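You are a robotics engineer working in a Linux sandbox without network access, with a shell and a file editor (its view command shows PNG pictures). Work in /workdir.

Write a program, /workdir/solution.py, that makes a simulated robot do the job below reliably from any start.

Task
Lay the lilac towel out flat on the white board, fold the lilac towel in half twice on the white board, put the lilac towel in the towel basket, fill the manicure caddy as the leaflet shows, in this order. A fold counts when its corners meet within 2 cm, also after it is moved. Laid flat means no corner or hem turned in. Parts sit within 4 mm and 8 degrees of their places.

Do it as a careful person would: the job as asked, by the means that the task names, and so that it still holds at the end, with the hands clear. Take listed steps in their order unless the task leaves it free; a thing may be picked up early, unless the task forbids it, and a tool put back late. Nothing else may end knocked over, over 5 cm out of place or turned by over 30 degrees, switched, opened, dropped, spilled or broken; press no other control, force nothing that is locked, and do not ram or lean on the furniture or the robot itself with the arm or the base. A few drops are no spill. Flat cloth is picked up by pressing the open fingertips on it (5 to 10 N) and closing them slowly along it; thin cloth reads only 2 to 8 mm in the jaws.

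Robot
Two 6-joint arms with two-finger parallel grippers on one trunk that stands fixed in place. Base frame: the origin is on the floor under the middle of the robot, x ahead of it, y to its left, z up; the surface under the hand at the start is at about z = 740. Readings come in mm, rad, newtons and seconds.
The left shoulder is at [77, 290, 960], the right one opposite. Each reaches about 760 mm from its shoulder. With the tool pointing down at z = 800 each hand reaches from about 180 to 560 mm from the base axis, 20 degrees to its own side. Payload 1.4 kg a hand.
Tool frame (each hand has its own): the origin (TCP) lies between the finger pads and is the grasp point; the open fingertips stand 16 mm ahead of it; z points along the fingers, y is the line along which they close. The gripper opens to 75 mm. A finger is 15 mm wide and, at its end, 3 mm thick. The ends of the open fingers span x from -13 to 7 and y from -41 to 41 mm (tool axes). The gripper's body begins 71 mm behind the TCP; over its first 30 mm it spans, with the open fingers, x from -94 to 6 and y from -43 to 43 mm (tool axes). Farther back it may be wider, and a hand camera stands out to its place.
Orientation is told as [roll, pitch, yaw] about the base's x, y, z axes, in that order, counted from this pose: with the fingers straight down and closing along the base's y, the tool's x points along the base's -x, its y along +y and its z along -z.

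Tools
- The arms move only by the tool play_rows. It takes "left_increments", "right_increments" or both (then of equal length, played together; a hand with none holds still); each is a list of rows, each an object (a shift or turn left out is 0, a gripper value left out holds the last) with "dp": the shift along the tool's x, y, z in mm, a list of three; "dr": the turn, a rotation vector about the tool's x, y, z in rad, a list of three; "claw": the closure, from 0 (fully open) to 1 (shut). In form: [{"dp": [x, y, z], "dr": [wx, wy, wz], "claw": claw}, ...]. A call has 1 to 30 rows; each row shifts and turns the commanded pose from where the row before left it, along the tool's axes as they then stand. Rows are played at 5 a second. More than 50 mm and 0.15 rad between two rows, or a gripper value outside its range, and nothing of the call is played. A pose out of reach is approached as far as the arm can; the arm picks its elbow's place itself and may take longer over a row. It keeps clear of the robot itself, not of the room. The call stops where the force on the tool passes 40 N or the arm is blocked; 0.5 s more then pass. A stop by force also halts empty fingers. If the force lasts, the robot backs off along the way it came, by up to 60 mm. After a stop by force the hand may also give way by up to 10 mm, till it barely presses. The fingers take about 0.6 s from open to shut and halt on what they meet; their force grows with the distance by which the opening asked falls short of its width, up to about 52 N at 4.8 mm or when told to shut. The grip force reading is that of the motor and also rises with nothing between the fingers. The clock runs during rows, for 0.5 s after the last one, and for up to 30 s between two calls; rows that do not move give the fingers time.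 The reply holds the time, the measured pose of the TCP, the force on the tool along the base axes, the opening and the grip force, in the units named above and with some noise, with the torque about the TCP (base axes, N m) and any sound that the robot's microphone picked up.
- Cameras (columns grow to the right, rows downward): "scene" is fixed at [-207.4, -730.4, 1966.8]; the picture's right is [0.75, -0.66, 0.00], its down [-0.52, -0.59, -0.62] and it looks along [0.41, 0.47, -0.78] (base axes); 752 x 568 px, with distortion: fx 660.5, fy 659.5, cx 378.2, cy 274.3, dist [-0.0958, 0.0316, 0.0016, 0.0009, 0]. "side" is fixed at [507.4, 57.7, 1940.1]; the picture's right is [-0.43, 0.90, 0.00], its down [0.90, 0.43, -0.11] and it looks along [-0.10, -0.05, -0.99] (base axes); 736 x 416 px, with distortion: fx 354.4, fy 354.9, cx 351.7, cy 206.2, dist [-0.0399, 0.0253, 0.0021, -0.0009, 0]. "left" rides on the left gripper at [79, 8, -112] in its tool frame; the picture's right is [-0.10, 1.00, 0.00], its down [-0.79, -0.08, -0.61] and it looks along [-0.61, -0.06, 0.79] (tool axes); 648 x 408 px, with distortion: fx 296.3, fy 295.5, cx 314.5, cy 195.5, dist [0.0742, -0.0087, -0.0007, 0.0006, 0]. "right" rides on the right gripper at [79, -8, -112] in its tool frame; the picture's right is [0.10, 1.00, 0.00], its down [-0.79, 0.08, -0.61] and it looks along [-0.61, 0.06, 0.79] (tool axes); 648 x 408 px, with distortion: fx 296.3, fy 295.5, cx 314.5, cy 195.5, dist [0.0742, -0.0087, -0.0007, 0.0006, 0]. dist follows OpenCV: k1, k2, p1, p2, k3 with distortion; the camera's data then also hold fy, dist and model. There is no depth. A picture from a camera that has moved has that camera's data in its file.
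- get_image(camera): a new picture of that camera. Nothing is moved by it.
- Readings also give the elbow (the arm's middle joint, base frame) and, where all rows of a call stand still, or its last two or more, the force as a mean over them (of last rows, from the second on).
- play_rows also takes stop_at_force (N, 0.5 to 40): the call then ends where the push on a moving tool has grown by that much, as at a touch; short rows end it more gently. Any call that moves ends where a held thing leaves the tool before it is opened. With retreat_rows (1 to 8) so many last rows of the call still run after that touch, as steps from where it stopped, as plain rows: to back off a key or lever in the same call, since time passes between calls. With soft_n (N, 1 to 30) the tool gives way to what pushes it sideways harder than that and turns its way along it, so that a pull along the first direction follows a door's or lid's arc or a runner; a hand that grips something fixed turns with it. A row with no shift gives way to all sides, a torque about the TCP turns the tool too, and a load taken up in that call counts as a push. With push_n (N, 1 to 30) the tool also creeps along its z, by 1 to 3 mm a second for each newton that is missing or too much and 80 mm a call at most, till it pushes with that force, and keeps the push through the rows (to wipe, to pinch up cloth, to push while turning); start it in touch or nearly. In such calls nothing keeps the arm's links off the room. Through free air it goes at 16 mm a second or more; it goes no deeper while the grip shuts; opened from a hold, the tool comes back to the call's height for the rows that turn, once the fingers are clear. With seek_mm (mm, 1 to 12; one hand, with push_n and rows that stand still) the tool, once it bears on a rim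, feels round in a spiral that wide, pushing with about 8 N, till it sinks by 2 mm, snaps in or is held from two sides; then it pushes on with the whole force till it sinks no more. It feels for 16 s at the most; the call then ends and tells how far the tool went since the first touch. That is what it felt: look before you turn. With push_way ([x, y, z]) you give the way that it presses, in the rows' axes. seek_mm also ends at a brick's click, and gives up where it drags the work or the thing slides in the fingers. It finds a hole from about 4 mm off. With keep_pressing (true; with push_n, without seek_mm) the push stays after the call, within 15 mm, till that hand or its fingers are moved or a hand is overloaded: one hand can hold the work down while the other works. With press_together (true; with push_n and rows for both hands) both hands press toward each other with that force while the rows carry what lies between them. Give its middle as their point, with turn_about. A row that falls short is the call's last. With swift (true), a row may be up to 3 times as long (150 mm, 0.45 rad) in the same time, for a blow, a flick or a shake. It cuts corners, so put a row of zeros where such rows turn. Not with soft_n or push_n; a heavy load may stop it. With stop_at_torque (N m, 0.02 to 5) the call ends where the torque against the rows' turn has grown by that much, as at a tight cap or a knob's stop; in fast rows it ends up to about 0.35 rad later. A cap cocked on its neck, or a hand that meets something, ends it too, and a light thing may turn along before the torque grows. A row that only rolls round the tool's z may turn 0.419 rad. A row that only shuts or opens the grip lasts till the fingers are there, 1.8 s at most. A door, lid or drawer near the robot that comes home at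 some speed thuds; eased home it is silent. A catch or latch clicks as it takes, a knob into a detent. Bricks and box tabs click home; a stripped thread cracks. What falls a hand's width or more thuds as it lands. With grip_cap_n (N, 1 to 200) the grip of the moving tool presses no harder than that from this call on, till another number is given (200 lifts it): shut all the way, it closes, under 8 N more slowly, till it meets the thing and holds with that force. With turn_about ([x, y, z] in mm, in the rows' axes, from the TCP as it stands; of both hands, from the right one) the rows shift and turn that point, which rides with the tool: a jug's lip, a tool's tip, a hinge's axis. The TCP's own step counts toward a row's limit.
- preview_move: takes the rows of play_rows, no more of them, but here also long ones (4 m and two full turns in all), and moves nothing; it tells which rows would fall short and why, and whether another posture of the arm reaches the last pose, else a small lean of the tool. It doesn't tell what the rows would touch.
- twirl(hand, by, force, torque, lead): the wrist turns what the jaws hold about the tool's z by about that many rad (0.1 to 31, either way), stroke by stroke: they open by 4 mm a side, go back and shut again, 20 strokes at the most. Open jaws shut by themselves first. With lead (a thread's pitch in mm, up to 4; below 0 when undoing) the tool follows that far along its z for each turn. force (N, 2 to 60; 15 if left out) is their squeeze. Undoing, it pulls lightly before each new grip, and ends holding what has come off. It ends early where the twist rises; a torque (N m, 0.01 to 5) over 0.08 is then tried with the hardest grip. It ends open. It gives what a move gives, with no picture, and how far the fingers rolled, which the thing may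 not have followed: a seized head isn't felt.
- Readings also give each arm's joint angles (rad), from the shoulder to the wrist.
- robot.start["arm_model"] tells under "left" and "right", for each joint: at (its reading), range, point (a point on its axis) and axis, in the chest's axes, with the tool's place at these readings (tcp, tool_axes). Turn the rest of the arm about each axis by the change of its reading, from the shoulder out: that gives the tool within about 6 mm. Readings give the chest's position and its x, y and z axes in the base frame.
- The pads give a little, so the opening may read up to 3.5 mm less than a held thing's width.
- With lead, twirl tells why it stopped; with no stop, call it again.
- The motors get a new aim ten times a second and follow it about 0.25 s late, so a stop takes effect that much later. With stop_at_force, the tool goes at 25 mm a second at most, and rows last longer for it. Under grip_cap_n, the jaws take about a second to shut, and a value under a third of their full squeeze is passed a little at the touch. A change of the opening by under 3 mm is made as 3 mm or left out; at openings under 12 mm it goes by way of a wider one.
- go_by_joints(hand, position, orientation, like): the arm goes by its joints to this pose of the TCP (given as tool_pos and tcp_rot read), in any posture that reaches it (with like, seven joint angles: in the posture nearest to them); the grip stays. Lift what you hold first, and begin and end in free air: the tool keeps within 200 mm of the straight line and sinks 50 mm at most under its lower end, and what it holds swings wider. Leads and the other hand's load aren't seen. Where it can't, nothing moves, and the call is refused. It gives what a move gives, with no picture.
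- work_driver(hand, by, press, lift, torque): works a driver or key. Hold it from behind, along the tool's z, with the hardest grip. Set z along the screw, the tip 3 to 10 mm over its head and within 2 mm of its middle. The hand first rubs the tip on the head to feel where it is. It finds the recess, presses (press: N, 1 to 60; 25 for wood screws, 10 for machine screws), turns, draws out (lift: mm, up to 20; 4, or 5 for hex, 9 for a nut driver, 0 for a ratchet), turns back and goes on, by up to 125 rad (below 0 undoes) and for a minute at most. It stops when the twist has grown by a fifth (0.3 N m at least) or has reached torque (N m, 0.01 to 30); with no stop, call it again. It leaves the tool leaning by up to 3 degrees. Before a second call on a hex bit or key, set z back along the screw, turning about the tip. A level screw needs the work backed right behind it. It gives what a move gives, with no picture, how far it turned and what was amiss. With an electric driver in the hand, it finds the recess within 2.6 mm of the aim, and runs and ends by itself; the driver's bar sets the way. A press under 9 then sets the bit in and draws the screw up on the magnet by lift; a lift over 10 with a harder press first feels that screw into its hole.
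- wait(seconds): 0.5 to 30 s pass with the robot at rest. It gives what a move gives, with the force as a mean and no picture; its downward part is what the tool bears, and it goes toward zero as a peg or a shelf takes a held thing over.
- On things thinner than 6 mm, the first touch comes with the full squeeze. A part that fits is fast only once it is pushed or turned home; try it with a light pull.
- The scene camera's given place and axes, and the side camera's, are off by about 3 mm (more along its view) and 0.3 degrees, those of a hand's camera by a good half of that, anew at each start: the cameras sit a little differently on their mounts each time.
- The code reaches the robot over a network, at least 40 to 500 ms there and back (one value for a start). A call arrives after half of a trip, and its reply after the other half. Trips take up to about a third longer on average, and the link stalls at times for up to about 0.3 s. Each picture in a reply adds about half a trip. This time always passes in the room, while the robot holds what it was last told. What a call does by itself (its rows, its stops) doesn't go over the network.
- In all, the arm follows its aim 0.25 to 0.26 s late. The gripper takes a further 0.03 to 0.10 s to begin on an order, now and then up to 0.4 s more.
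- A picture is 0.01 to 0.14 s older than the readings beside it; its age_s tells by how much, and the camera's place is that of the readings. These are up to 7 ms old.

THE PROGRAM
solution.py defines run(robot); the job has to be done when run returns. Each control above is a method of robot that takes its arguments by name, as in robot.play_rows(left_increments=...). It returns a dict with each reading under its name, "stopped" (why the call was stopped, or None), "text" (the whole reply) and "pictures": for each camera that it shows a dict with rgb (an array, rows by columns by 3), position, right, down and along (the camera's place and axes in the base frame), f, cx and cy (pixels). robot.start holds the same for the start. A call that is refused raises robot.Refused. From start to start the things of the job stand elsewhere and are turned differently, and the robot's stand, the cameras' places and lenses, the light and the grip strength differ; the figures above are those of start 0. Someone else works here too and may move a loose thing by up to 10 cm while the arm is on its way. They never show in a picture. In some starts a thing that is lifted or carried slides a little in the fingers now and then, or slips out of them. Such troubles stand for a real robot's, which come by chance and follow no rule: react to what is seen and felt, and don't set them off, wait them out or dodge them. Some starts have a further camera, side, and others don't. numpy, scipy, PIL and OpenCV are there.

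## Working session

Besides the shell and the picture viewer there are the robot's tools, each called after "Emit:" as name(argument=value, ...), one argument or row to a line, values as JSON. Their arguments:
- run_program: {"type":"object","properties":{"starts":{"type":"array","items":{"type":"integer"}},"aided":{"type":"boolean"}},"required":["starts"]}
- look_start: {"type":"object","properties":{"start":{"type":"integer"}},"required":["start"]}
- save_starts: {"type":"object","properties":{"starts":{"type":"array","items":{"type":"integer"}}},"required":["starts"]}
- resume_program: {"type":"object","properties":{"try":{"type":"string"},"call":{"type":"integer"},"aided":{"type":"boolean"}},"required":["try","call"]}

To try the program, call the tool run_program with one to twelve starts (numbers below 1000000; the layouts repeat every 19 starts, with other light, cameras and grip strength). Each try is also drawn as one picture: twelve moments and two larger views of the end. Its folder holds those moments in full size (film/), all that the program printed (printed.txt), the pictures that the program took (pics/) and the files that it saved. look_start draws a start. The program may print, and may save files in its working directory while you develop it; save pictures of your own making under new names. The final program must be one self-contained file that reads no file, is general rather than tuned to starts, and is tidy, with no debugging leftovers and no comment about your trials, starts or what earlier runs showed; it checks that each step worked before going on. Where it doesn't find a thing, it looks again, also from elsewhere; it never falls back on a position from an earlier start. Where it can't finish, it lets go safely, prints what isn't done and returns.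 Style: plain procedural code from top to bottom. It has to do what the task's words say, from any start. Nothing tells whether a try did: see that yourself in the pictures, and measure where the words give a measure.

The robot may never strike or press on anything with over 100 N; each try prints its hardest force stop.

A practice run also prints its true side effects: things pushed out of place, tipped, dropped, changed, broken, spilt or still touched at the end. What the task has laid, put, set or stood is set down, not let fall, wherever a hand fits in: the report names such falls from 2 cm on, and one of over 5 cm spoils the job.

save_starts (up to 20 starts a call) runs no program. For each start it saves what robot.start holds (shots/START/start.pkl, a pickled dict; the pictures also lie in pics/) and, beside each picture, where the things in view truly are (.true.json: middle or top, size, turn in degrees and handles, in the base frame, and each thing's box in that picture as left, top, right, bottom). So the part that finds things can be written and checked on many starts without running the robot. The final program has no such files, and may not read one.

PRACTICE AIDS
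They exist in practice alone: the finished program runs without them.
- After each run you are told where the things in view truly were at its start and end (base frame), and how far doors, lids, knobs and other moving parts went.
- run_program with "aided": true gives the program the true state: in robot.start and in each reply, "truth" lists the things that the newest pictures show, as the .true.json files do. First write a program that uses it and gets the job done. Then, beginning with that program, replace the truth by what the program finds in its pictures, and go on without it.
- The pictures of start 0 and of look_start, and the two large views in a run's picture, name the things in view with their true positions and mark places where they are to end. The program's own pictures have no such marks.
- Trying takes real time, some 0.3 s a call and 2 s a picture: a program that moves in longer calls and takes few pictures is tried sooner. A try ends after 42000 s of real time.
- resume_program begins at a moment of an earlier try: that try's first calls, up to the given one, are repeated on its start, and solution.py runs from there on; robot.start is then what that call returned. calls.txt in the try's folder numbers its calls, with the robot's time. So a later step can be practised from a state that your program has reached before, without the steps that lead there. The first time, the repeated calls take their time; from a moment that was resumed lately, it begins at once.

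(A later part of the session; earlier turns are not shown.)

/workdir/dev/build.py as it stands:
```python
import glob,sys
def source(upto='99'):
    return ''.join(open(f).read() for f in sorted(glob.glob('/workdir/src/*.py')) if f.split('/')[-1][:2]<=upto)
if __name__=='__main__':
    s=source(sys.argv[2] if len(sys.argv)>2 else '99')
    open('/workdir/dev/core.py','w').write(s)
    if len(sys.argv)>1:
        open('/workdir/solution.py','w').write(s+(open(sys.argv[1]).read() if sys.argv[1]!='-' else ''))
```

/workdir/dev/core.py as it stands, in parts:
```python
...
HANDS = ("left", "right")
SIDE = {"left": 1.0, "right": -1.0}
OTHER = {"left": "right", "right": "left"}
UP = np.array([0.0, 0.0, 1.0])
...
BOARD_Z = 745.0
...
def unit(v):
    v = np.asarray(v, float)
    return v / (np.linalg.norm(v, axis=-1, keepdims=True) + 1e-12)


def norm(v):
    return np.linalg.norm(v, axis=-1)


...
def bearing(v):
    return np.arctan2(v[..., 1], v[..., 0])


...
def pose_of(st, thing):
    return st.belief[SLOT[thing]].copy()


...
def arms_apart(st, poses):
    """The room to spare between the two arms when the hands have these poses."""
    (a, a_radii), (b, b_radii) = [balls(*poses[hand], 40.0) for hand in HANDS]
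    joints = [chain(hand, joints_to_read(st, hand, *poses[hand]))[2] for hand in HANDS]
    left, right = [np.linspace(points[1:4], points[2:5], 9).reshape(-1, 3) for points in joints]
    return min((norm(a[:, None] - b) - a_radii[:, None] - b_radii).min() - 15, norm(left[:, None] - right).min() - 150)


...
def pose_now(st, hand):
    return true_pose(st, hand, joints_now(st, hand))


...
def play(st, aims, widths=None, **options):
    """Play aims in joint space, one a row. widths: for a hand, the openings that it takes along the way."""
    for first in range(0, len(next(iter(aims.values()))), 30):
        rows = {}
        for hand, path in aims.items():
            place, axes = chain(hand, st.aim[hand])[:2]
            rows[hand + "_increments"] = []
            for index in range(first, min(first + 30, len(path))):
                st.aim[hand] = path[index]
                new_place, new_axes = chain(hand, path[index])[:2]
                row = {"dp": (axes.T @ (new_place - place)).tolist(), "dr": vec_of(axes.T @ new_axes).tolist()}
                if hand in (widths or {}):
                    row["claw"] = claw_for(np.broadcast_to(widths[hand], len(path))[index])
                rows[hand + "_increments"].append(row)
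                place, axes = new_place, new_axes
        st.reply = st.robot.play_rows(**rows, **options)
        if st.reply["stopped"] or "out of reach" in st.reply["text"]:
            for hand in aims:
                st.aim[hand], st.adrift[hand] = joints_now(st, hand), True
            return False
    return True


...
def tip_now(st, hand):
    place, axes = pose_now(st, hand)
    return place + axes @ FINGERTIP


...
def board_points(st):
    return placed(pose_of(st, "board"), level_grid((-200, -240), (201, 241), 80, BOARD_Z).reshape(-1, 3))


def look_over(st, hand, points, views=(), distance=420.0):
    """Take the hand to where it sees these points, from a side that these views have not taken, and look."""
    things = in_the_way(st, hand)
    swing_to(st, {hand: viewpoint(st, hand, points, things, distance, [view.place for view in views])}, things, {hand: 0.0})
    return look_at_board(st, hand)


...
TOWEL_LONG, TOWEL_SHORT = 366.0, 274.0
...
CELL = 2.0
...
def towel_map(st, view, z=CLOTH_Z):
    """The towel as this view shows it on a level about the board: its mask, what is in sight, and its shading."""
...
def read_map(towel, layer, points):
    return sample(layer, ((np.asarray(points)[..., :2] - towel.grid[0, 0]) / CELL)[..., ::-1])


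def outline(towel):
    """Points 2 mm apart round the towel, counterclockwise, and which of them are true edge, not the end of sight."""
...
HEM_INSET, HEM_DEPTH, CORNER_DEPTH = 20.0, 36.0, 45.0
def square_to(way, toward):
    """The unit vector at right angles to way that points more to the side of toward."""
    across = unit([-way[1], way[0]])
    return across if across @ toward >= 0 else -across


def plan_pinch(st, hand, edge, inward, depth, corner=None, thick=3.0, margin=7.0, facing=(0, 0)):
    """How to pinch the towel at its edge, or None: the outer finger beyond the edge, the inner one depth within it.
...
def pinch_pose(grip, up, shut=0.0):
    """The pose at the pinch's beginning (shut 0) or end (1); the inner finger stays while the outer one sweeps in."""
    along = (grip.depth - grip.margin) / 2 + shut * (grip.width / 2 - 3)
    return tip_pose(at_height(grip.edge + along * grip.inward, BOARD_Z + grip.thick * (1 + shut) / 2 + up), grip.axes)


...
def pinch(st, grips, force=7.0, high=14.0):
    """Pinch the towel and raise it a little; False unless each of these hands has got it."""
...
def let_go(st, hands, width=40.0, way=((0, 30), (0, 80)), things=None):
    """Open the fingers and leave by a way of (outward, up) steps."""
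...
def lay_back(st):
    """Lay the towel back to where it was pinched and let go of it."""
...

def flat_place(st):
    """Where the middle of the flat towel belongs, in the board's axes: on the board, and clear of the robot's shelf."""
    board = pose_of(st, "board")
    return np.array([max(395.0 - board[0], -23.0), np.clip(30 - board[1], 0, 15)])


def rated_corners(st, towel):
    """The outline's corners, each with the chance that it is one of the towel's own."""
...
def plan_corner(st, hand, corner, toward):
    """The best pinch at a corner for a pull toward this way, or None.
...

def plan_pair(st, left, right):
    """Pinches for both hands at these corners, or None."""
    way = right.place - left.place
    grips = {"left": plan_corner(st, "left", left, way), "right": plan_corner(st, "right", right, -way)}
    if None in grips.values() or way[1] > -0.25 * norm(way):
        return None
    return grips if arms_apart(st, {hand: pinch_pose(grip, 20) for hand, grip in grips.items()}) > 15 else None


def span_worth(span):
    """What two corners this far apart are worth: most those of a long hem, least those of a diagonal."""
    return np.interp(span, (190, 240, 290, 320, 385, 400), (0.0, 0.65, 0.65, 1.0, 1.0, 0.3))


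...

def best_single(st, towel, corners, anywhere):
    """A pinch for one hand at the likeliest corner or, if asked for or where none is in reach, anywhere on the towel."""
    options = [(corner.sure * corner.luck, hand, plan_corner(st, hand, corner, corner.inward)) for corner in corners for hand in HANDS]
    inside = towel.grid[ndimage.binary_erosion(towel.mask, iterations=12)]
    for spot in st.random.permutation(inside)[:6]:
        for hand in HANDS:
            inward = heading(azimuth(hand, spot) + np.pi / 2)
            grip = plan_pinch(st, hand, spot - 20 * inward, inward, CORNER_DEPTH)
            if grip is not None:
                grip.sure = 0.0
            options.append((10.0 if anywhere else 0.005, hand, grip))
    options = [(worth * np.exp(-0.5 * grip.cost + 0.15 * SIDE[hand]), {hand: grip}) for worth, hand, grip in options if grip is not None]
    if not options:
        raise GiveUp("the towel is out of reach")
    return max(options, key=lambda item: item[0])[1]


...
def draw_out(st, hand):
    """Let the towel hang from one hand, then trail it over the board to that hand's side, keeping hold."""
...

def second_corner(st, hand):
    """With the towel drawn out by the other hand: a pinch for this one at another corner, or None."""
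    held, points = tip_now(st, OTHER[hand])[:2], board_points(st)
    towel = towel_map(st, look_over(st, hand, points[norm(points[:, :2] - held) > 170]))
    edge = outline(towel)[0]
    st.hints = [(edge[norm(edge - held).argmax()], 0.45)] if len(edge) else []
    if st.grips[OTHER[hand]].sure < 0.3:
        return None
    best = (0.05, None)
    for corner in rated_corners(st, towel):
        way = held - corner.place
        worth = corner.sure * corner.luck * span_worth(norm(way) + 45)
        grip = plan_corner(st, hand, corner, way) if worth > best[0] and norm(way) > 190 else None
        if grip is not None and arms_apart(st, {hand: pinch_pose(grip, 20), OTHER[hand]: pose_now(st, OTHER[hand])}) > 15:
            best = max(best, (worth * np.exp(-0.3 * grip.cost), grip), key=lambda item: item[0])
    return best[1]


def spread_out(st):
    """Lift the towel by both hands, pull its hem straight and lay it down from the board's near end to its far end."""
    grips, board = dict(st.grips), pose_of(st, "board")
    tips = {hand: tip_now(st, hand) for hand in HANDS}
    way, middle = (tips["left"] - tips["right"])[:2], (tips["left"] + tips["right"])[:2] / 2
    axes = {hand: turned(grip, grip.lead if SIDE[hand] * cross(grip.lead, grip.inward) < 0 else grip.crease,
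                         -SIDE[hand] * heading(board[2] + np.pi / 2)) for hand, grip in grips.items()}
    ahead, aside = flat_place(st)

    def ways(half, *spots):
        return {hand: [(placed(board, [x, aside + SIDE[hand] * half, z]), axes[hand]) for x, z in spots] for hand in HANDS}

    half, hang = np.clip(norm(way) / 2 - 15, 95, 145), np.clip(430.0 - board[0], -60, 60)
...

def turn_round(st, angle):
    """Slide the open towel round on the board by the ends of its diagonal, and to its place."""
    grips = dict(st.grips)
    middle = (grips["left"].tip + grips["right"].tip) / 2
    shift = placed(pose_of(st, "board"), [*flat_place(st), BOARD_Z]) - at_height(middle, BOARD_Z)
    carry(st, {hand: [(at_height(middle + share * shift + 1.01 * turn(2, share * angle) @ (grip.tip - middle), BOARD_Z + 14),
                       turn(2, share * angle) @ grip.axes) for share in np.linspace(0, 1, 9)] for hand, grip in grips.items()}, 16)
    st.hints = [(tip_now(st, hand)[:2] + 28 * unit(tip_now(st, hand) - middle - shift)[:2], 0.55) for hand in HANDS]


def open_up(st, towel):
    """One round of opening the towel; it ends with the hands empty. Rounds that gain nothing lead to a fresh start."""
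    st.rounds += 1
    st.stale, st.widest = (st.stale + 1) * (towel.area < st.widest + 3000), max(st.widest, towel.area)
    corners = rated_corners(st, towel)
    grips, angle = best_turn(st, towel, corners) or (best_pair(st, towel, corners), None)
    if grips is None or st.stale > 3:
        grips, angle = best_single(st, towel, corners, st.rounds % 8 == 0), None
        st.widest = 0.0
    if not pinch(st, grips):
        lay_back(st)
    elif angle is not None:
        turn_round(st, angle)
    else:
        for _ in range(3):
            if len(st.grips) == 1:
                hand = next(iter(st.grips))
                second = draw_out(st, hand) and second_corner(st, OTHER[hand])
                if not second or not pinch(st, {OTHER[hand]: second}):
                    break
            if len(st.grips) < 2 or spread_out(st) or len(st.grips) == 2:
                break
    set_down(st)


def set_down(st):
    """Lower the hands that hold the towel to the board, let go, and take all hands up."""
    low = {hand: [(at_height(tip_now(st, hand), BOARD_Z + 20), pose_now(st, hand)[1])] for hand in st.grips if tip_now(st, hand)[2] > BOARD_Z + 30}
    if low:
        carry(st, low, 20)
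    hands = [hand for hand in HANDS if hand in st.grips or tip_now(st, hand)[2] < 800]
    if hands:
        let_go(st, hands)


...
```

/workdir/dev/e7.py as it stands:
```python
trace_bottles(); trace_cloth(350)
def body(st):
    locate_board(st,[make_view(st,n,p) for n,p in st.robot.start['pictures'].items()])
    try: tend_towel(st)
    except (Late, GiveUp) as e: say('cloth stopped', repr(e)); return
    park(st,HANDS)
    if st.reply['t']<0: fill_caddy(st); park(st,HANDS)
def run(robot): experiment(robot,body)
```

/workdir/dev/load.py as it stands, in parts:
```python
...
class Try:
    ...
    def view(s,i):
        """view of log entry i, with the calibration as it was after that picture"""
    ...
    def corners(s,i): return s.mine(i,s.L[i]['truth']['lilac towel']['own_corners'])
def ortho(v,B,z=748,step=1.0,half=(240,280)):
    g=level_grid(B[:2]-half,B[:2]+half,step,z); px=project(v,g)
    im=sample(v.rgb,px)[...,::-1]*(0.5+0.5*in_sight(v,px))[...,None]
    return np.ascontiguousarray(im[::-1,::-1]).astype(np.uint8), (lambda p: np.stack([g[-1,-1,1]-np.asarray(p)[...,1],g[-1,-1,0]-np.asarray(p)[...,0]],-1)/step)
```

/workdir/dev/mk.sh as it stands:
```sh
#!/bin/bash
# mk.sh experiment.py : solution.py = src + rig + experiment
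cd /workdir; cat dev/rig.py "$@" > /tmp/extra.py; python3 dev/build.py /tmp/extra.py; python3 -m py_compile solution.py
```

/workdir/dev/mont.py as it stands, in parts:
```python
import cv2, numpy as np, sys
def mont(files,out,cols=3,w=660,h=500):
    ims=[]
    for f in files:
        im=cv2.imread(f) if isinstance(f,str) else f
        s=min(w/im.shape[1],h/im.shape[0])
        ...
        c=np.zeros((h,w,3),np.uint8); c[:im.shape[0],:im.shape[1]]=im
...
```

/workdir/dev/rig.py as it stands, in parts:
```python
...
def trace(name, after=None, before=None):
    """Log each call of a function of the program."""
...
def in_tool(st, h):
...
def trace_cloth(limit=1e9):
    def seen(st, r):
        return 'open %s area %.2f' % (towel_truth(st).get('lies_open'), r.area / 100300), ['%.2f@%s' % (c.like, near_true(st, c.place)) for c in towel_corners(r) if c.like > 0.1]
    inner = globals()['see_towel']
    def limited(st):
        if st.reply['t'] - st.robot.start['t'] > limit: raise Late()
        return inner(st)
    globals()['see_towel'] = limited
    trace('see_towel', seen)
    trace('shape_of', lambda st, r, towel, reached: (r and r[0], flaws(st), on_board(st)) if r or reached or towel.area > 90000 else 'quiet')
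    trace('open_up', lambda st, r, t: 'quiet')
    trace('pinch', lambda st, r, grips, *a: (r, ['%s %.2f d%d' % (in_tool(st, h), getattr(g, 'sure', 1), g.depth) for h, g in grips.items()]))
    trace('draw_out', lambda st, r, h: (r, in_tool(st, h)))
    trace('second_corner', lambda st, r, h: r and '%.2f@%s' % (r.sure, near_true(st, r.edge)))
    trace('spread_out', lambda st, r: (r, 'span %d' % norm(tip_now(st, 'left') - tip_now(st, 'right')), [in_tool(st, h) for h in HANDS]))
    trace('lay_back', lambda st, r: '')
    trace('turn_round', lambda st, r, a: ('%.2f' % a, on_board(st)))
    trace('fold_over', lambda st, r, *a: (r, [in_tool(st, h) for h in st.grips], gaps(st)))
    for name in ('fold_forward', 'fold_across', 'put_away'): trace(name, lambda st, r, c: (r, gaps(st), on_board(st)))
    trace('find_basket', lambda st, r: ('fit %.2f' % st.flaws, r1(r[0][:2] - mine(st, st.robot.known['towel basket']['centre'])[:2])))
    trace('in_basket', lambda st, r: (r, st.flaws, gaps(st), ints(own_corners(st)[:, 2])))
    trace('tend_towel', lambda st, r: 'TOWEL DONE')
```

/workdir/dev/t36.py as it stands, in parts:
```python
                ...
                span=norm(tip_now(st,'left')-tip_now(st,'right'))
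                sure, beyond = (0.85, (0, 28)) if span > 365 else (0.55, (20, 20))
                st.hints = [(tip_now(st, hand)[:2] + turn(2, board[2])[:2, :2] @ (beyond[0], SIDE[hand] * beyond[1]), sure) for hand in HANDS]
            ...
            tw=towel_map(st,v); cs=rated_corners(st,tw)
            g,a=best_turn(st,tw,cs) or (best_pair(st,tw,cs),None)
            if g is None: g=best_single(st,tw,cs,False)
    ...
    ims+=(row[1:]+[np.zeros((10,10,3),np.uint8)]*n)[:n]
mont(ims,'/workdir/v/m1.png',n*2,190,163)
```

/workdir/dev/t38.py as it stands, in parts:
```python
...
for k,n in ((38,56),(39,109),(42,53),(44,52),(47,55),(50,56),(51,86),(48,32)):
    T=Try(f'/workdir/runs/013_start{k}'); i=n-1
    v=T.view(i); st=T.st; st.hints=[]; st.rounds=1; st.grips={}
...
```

```bash
cd /workdir/dev; cat > t39.py <<'EOF'
from load import *
def hem_shows(towel,a,b):
    share=np.linspace(0.2,0.9,36)[:,None]
    way=b-a; across=unit([-way[1],way[0]])
    slope=np.abs(np.tensordot(across,np.gradient(towel.shade,CELL),1))
    s,e,m=[g.ravel() for g in np.meshgrid(np.arange(-30,31,3.),np.arange(-6,7,3.),np.arange(-21,22,3.))]
    off=(1-share)*s+share*e+4*share*(1-share)*m
    val=read_map(towel,ndimage.maximum_filter(slope,2),a+share[...,None]*way+off[...,None]*across)
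    q=np.percentile(val,20,axis=0); k=q.argmax()
    return q[k],a+share*way+off[:,k:k+1]*across
ims=[]
for k,n in ((38,56),(39,54),(39,109),(42,53),(44,52),(47,55),(50,56),(51,86),(51,52),(46,55),(44,114),(41,96)):
    T=Try(f'/workdir/runs/013_start{k}'); i=n-1
    v=T.view(i); st=T.st; tw=towel_map(st,v); c=T.corners(i)[:,:2]
    im,to=ortho(v,pose_of(T.st,'board'),step=1.5)
    ends=(0,2) if k!=41 else (1,3); peaks=(1,3) if k!=41 else (0,2)
    out=[]
    for e in ends:
        for p in peaks:
            q,path=hem_shows(tw,c[e],c[p]); out.append('%d-%d %.1f'%(e,p,q*1000))
            if (e//2==p//2):
                for u in to(path)[::3]: cv2.circle(im,tuple(np.int32(u)),1,(0,0,255),-1)
    for m,p in enumerate(c): u=tuple(np.int32(to(p))); cv2.putText(im,str(m),u,0,0.5,(0,100,0),2)
    print(k,n,out,T.corners(i)[:,2]); ims.append(im[60:])
mont(ims,'/workdir/v/m1.png',4,373,260)
EOF
python3 t39.py
```

```text
38 56 ['0-1 19.9', '0-3 23.3', '2-1 72.4', '2-3 4.1'] [752. 754. 759. 750.]
39 54 ['0-1 5.1', '0-3 16.0', '2-1 73.6', '2-3 64.8'] [744. 762. 748. 756.]
39 109 ['0-1 8.8', '0-3 6.8', '2-1 96.6', '2-3 5.2'] [758. 758. 748. 748.]
42 53 ['0-1 26.2', '0-3 25.1', '2-1 86.1', '2-3 25.3'] [746. 755. 753. 748.]
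44 52 ['0-1 14.3', '0-3 13.4', '2-1 63.5', '2-3 7.6'] [767. 754. 752. 749.]
47 55 ['0-1 24.0', '0-3 25.5', '2-1 78.1', '2-3 4.9'] [768. 756. 756. 752.]
50 56 ['0-1 40.3', '0-3 29.8', '2-1 59.9', '2-3 4.8'] [756. 753. 758. 748.]
51 86 ['0-1 8.4', '0-3 12.2', '2-1 89.6', '2-3 5.0'] [761. 758. 777. 748.]
51 52 ['0-1 18.4', '0-3 6.3', '2-1 90.0', '2-3 3.2'] [751. 755. 761. 748.]
46 55 ['0-1 8.1', '0-3 16.6', '2-1 43.6', '2-3 38.0'] [750. 762. 748. 753.]
44 114 ['0-1 5.9', '0-3 11.8', '2-1 48.7', '2-3 53.4'] [749. 754. 789. 748.]
41 96 ['1-0 17.4', '1-2 15.9', '3-0 58.9', '3-2 3.3'] [748. 755. 752. 754.]
```

View /workdir/v/m1.png

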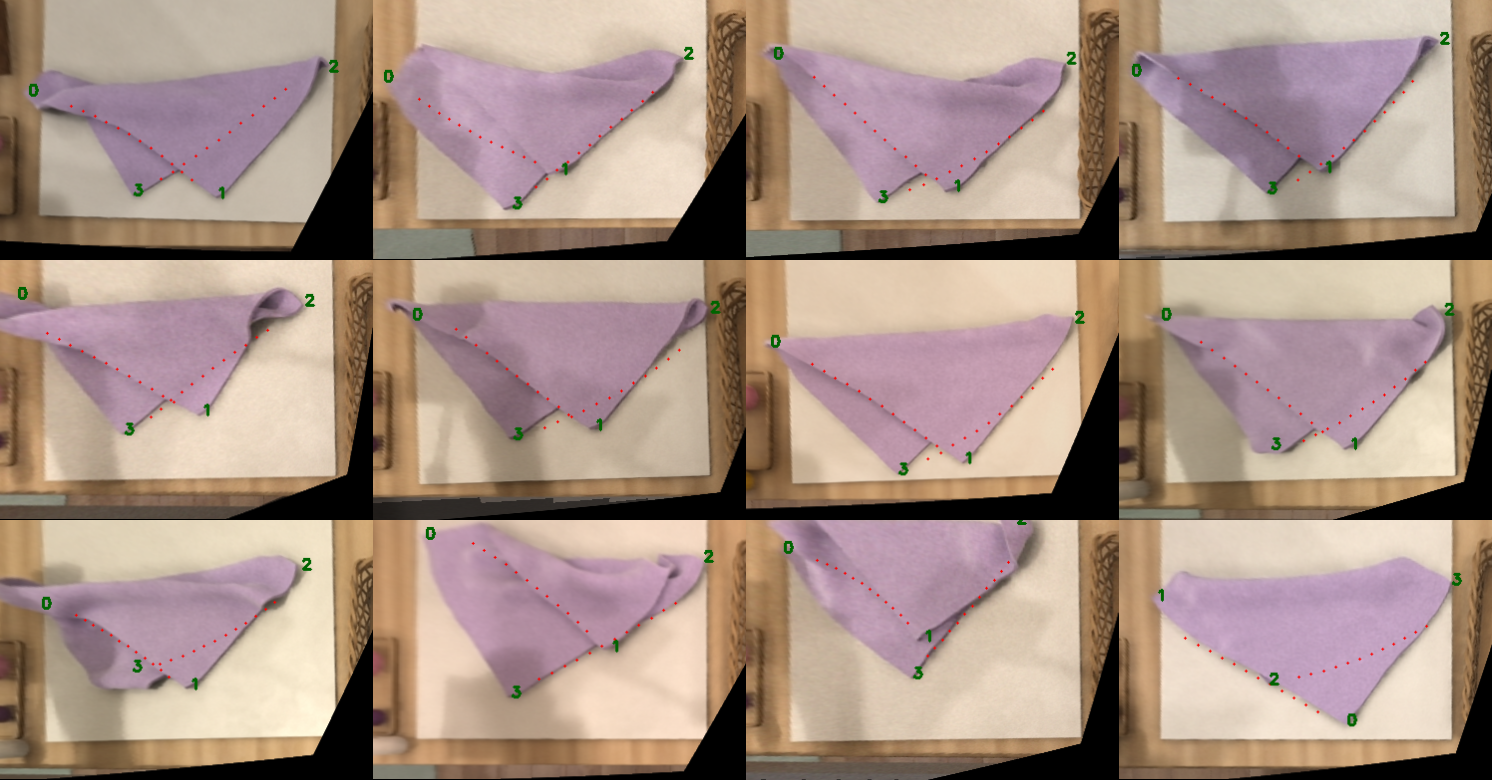

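```bash
cd /workdir; python3 - <<'EOF'
s=open('src/62_flatten.py').read()
a=s.index('def span_worth'); b=s.index('def best_single')
s=s[:a]+'''def hem_shows(towel, a, b):
    """From 0 to 1: how plainly an edge runs all the way between two corners, with nothing lying across it."""
    share, across = np.linspace(0.15, 0.85, 36)[:, None], square_to(b - a, UP[:2])
    slope = np.abs(np.tensordot(across, np.gradient(towel.shade, CELL), 1))
    first, last, bulge = [grid.ravel() for grid in np.meshgrid(*[np.arange(-18, 19, 3.0)] * 3)]
    aside = (1 - share) * first + share * last + 4 * share * (1 - share) * bulge
    paths = read_map(towel, ndimage.maximum_filter(slope, 2), a + share[..., None] * (b - a) + aside[..., None] * across)
    grain = np.median(slope[towel.mask]) + 0.001
    return np.clip(np.percentile(paths, 15, axis=0).max() / grain - 1.6, 0, 1)


def pair_worth(towel, a, b):
    """What it is worth to hold these two corners: most those of a long hem, least those of a diagonal."""
    span = norm(a.place - b.place)
    if span < 190:
        return 0.0
    shows, chance = hem_shows(towel, a.place, b.place), a.sure * b.sure
    odds = 1 + 6 * shows * np.exp(-(min(abs(span - TOWEL_SHORT + 8), abs(span - TOWEL_LONG + 8)) / 25) ** 2)
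    worth = np.interp(span, (190, 240, 290, 320, 385, 400), (0.0, 0.65, 0.65, 1.0, 1.0, 0.0)) * (0.25 + 0.75 * shows)
    return chance * odds / (1 + chance * (odds - 1)) * max(worth, 0.25 * (span > 340)) * a.luck * b.luck


def best_pair(st, towel, corners):
    """Pinches for both hands at the likely ends of a hem, or None."""
    best = (0.17, None)
    for left in corners:
        for right in corners:
            way = right.place - left.place
            worth = pair_worth(towel, left, right) * (0.6 + 0.2 * (left.like + right.like)) * (way[1] < -0.25 * norm(way))
            if worth > best[0]:
                grips = {"left": plan_corner(st, "left", left, way), "right": plan_corner(st, "right", right, -way)}
                best = max(best, (worth * np.exp(-0.2 * cost_of_both(st, grips)), grips), key=lambda item: item[0])
    return best[1]


def best_turn(st, towel):
    """For an open towel that lies crosswise: pinches near the ends of a diagonal and the angle to turn it by; or None."""
    box = cv2.boxPoints(cv2.minAreaRect(outline(towel)[0].astype(np.float32))).astype(float)
    along = square_to(min(box[1] - box[0], box[2] - box[1], key=norm), (1, 0))
    if towel.area < 0.85 * TOWEL_LONG * TOWEL_SHORT or along[0] < 0.75:
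        return None
    best, left = (np.inf, None), square_to(along, (0, 1))
    for sense in (1, -1):
        grips = {hand: plan_pinch(st, hand, box.mean(0) + SIDE[hand] * (sense * 130 * along + TOWEL_SHORT / 2 * left),
                                  -SIDE[hand] * left, HEM_DEPTH) for hand in HANDS}
        angle = pose_of(st, "board")[2] + sense * np.pi / 2 - bearing(along)
        best = min(best, (cost_of_both(st, grips) + abs(angle), (grips, angle)), key=lambda item: item[0])
    return best[1]


'''+s[b:]
a=s.index('def plan_pair'); b=s.index('def hem_shows')
s=s[:a]+'''def cost_of_both(st, grips):
    """The cost of two pinches at once; without end if one is out of reach or the arms would meet."""
    if None in grips.values() or arms_apart(st, {hand: pinch_pose(grip, 20) for hand, grip in grips.items()}) < 15:
        return np.inf
    return sum(grip.cost for grip in grips.values())


'''+s[b:]
a=s.index('def second_corner'); b=s.index('def spread_out')
s=s[:a]+'''def second_corner(st, hand):
    """While the other hand holds the towel: a pinch for this one at another corner, or None."""
    other, tip, points = st.grips[OTHER[hand]], tip_now(st, OTHER[hand]), board_points(st)
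    towel = towel_map(st, look_over(st, hand, points[norm(points[:, :2] - tip[:2]) > 170]))
    edge, raised = outline(towel)[0], tip[2] > BOARD_Z + 40
    if not len(edge):
        return None
    st.hints = [(edge[norm(edge - tip[:2]).argmax()], 0.45)] * int(raised)
    held = SimpleNamespace(place=tip[:2] + (45 if raised else 25) * unit(tip[:2] - edge.mean(0)), sure=0.9, luck=1.0)
    best = (0.05, None)
    for corner in rated_corners(st, towel) if other.sure > 0.3 else ():
        worth = pair_worth(towel, held, corner)
        grip = plan_corner(st, hand, corner, held.place - corner.place) if worth > best[0] else None
        if grip is not None and arms_apart(st, {hand: pinch_pose(grip, 20), OTHER[hand]: pose_now(st, OTHER[hand])}) > 15:
            best = max(best, (worth * np.exp(-0.3 * grip.cost), grip), key=lambda item: item[0])
    return best[1]


'''+s[b:]
s=s.replace('''lay it down from the board's near end to its far end."""''','''lay it down from the board's near end to its far end.

    Gives the span between the hands, or zero if the towel was lost.
    """''')
a=s.index('def spread_out'); b=s.index('def turn_round')
s=s[:a]+s[a:b].replace('return False','return 0.0').replace('    return True','    return span')+s[b:]
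s=s.replace('''    st.hints = [(tip_now(st, hand)[:2] + 28 * unit(tip_now(st, hand) - middle - shift)[:2], 0.55) for hand in HANDS]
''','''    st.hints = []
''')
s=s.replace('''    """Slide the open towel round on the board by the ends of its diagonal, and to its place."""''','''    """Slide the open towel round on the board, and to its place."""''')
a=s.index('def open_up'); b=s.index('def set_down')
s=s[:a]+'''def work_toward_hem(st):
    """Go from the present hold to one at the two ends of a hem, and spread the towel by that."""
    lying = False
    for _ in range(4):
        if len(st.grips) == 1:
            hand = next(iter(st.grips))
            second = (lying or draw_out(st, hand)) and second_corner(st, OTHER[hand])
            if not second or not pinch(st, {OTHER[hand]: second}):
                return
        lying = spread_out(st) > DIAGONAL_SPAN
        if lying:
            let_go(st, ["right"])
            st.grips["left"].lead = st.grips["left"].crease = st.grips["left"].inward
            st.grips["left"].sure = 0.9
        if len(st.grips) != 1:
            return


def open_up(st, towel):
    """One round of opening the towel; it ends with the hands empty. Rounds that gain nothing lead to a fresh start."""
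    st.rounds += 1
    st.stale, st.widest = (st.stale + 1) * (towel.area < st.widest + 3000), max(st.widest, towel.area)
    corners = rated_corners(st, towel)
    grips, angle = best_turn(st, towel) or (best_pair(st, towel, corners), None)
    if grips is None or st.stale > 3:
        grips, angle = best_single(st, towel, corners, st.rounds % 8 == 0), None
        st.widest = 0.0
    if not pinch(st, grips):
        lay_back(st)
    elif angle is not None:
        turn_round(st, angle)
    else:
        work_toward_hem(st)
    set_down(st)


'''+s[b:]
s=s.replace('if span > 365 else','if span > DIAGONAL_SPAN else')
s=s.replace('''
def flat_place(st):''','''
DIAGONAL_SPAN = 365.0


def flat_place(st):''',1)
s=s.replace('square_to(b - a, UP[:2])','square_to(b - a, (0, 1))')
open('src/62_flatten.py','w').write(s)
r=open('dev/rig.py').read()
r=r.replace("trace('spread_out', lambda st, r: (r, 'span %d' % norm(tip_now(st, 'left') - tip_now(st, 'right')), [in_tool(st, h) for h in HANDS]))","trace('spread_out', lambda st, r: ('span %d' % r, [in_tool(st, h) for h in HANDS]))")
open('dev/rig.py','w').write(r)
EOF
python3 dev/build.py; cd dev; sed -i 's/best_turn(st,tw,cs)/best_turn(st,tw)/' t36.py
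cat > t39.py <<'EOF'
from load import *
import core
src=open('/workdir/src/62_flatten.py').read(); a=src.index('def hem_shows'); b=src.index('def pair_worth')
exec(src[a:b].replace('hem_shows','raw').replace('np.clip(np.percentile(paths, 15, axis=0).max() / grain - 1.6, 0, 1)','np.percentile(paths, 15, axis=0).max() / grain, grain*1000'))
for k,n in ((38,56),(39,54),(39,109),(42,53),(44,52),(47,55),(50,56),(51,86),(51,52),(46,55),(44,114),(41,96),(46,75),(41,115)):
    T=Try(f'/workdir/runs/013_start{k}'); i=n-1
    v=T.view(i); st=T.st; tw=towel_map(st,v); c=T.corners(i)[:,:2]
    ends=(0,2) if k!=41 else (1,3); peaks=(1,3) if k!=41 else (0,2)
    print(k,n,['%d-%d %.1f'%(e,p,raw(tw,c[e],c[p])[0]) for e in ends for p in peaks],'diag %.1f'%raw(tw,*c[list(ends)])[0],'grain %.1f'%raw(tw,c[0],c[1])[1])
EOF
python3 t39.py
```

```text
38 56 ['0-1 4.5', '0-3 4.6', '2-1 23.2', '2-3 1.1'] diag 3.6 grain 3.6
39 54 ['0-1 1.1', '0-3 3.3', '2-1 20.4', '2-3 18.0'] diag 1.1 grain 4.1
39 109 ['0-1 2.1', '0-3 1.5', '2-1 27.9', '2-3 1.2'] diag 1.5 grain 4.4
42 53 ['0-1 3.1', '0-3 5.2', '2-1 23.8', '2-3 12.6'] diag 3.6 grain 4.6
44 52 ['0-1 1.5', '0-3 2.0', '2-1 15.3', '2-3 1.9'] diag 2.9 grain 4.3
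47 55 ['0-1 6.4', '0-3 6.9', '2-1 22.0', '2-3 1.4'] diag 2.7 grain 3.8
50 56 ['0-1 11.4', '0-3 8.4', '2-1 17.2', '2-3 1.2'] diag 2.6 grain 3.5
51 86 ['0-1 2.3', '0-3 4.3', '2-1 29.2', '2-3 1.1'] diag 5.0 grain 3.5
51 52 ['0-1 3.9', '0-3 2.2', '2-1 22.2', '2-3 0.7'] diag 1.9 grain 4.5
46 55 ['0-1 1.0', '0-3 4.7', '2-1 11.7', '2-3 11.1'] diag 1.4 grain 3.7
44 114 ['0-1 1.4', '0-3 2.4', '2-1 8.4', '2-3 5.9'] diag 1.1 grain 4.1
41 96 ['1-0 4.9', '1-2 4.9', '3-0 18.8', '3-2 1.1'] diag 1.6 grain 3.1
46 75 ['0-1 6.4', '0-3 48.4', '2-1 6.6', '2-3 16.6'] diag 0.6 grain 2.0
41 115 ['1-0 19.0', '1-2 7.2', '3-0 14.7', '3-2 8.1'] diag 0.9 grain 2.8
```

```bash
cd /workdir; python3 - <<'EOF'
s=open('src/62_flatten.py').read()
s=s.replace('np.linspace(0.15, 0.85, 36)','np.linspace(0.22, 0.92, 36)').replace('np.gradient(towel.shade, CELL), 1))','np.gradient(towel.shade - towel.mask, CELL), 1))')
s=s.replace('np.meshgrid(*[np.arange(-18, 19, 3.0)] * 3)','np.meshgrid(*[np.arange(-reach, reach + 1, 3.0) for reach in (21, 9, 15)])')
s=s.replace('np.percentile(paths, 15, axis=0).max() / grain - 1.6','np.percentile(paths, 12, axis=0).max() / grain - 1.3')
open('src/62_flatten.py','w').write(s)
EOF
python3 dev/build.py; cd dev; sed -i 's/np.percentile(paths, 15, axis=0).max() \/ grain - 1.6/np.percentile(paths, 12, axis=0).max() \/ grain - 1.3/; s/paths, 15/paths, 12/' t39.py; python3 t39.py; python3 t36.py 013 4
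```

```text
38 56 ['0-1 7.0', '0-3 7.3', '2-1 104.7', '2-3 1.1'] diag 2.4 grain 3.6
39 54 ['0-1 1.1', '0-3 85.5', '2-1 95.3', '2-3 46.8'] diag 1.2 grain 4.1
39 109 ['0-1 1.8', '0-3 85.0', '2-1 100.0', '2-3 1.1'] diag 1.5 grain 4.4
42 53 ['0-1 3.2', '0-3 78.1', '2-1 101.5', '2-3 2.4'] diag 62.7 grain 4.6
44 52 ['0-1 2.5', '0-3 86.0', '2-1 25.6', '2-3 1.5'] diag 7.3 grain 4.3
47 55 ['0-1 6.9', '0-3 96.5', '2-1 105.0', '2-3 1.3'] diag 67.4 grain 3.9
50 56 ['0-1 11.4', '0-3 111.6', '2-1 111.1', '2-3 1.0'] diag 48.9 grain 3.5
51 86 ['0-1 2.3', '0-3 17.6', '2-1 95.7', '2-3 1.1'] diag 75.7 grain 3.5
51 52 ['0-1 3.9', '0-3 0.8', '2-1 68.0', '2-3 0.7'] diag 1.4 grain 4.6
46 55 ['0-1 1.1', '0-3 93.8', '2-1 65.9', '2-3 14.5'] diag 1.9 grain 3.8
44 114 ['0-1 1.2', '0-3 85.3', '2-1 9.2', '2-3 11.8'] diag 0.8 grain 4.1
41 96 ['1-0 87.7', '1-2 104.8', '3-0 110.0', '3-2 0.9'] diag 1.4 grain 3.2
46 75 ['0-1 127.2', '0-3 104.6', '2-1 102.4', '2-3 140.3'] diag 0.5 grain 2.0
41 115 ['1-0 95.8', '1-2 102.2', '3-0 99.7', '3-2 98.2'] diag 0.9 grain 2.8
```

View /workdir/v/m1.png

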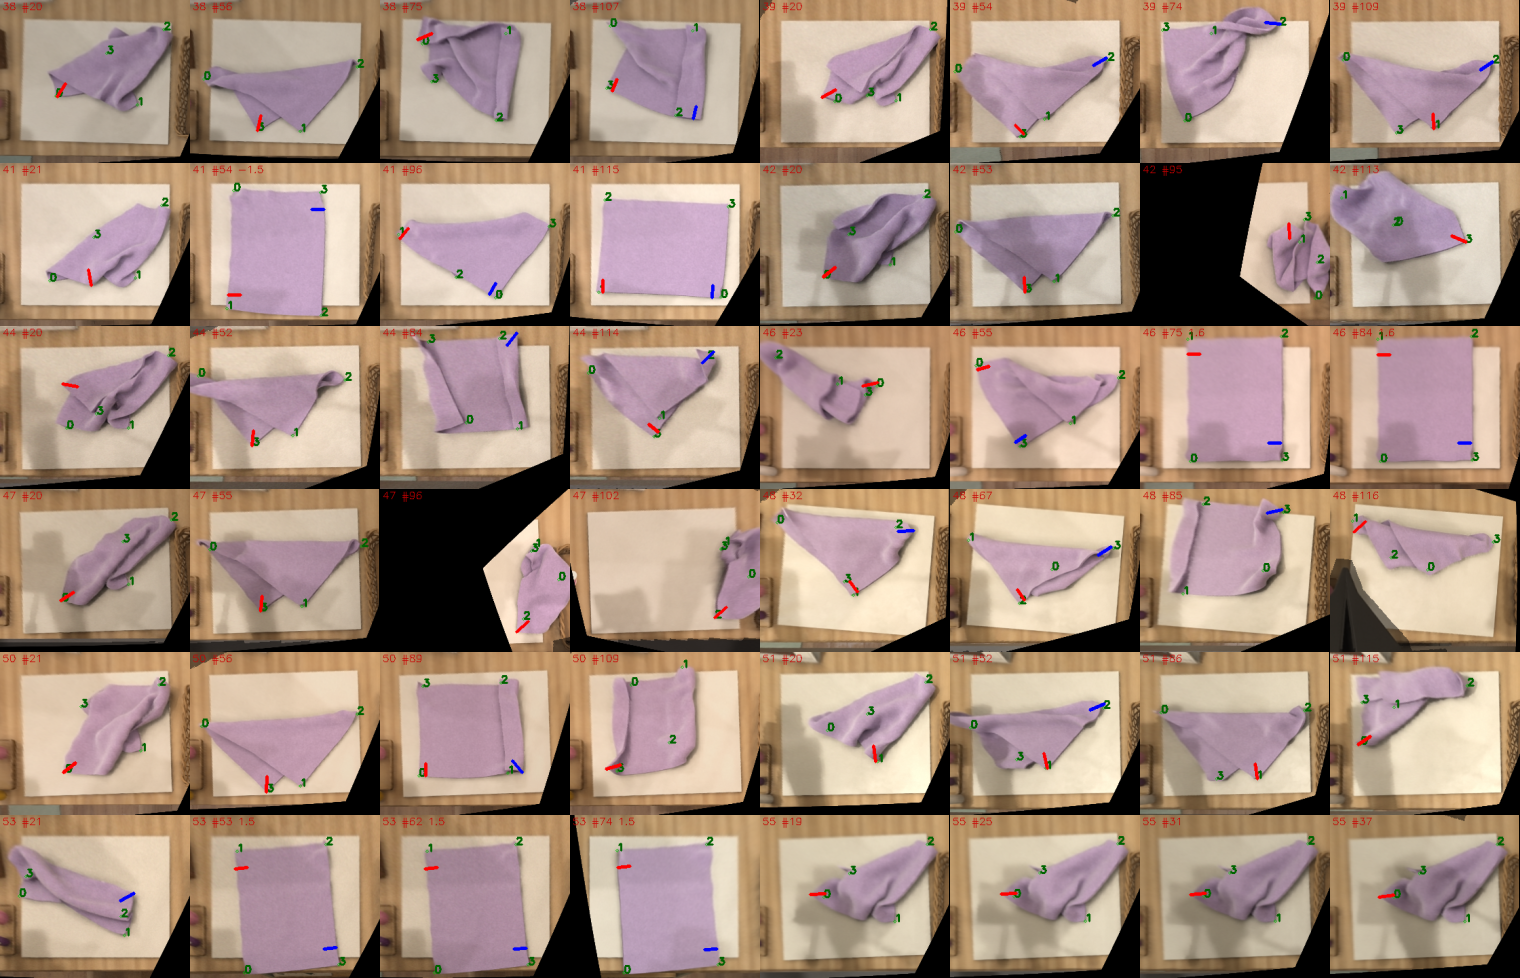

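```bash
cd /workdir; sed -i 's/trace_cloth(350)/trace_cloth(380)/' dev/e7.py; sh dev/mk.sh dev/e7.py; RUN=14 python3 dev/fake.py 5; cat /tmp/fake_start5/res.txt | cut -c1-150 | head -22; rm -rf /tmp/src_014; cp -r src /tmp/src_014
```

```text
locate_board #0-0 t=0+0 [-0.9, -0.2]
  see_towel #0-3 t=0+6 ('open 0.31 area 0.15', ['0.57@1:1', '0.18@2:1', '0.30@3:2', '0.65@0:1'])
    pinch #3-12 t=6+19 (True, ['l w2.0 c0[11, -24, 17] 0.65 d45'])
    draw_out left #12-15 t=24+16 (True, 'l w2.0 c3[103, 86, 55]')
    second_corner right #15-17 t=41+3 0.67@1:1
    pinch #17-25 t=44+15 (True, ['r w2.0 c1[2, -24, 20] 0.67 d45'])
    spread_out #25-38 t=59+33 ('span 468', ['l w2.0 c3[-125, 16, 38]', 'r w2.0 c2[-157, 47, 52]'])
    second_corner right #40-42 t=97+4 0.72@1:21
    pinch #42-50 t=100+14 (True, ['r w2.0 c1[16, 14, 19] 0.72 d36'])
    spread_out #50-62 t=114+26 ('span 470', ['l w2.0 c3[-125, 17, 35]', 'r w2.0 c2[-165, -44, 45]'])
    second_corner right #64-66 t=144+3 0.74@1:22
    pinch #66-74 t=148+14 (True, ['r w2.0 c1[16, 16, 19] 0.74 d36'])
    spread_out #74-86 t=162+26 ('span 470', ['l w2.0 c3[-125, 17, 37]', 'r w2.0 c2[-164, -44, 45]'])
    second_corner right #88-90 t=192+3 0.73@1:21
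    pinch #90-98 t=196+14 (True, ['r w2.0 c1[16, 16, 19] 0.73 d36'])
    spread_out #98-110 t=210+26 ('span 469', ['l w2.0 c3[-125, 17, 37]', 'r w2.0 c2[-164, -44, 45]'])
  see_towel #114-117 t=244+7 ('open 0.31 area 0.15', ['0.56@1:0', '0.16@2:2', '0.25@3:2', '0.52@0:2'])
    pinch #117-126 t=251+19 (True, ['l w2.0 c0[11, -24, 18] 0.52 d45'])
    draw_out left #126-129 t=270+16 (True, 'l w2.0 c3[103, 86, 55]')
    second_corner right #129-131 t=287+4 0.66@1:1
    pinch #131-139 t=290+16 (True, ['r w2.0 c1[2, -25, 20] 0.66 d45'])
    spread_out #139-152 t=306+33 ('span 468', ['l w2.0 c3[-124, 16, 38]', 'r w2.0 c2[-157, 47, 52]'])
```

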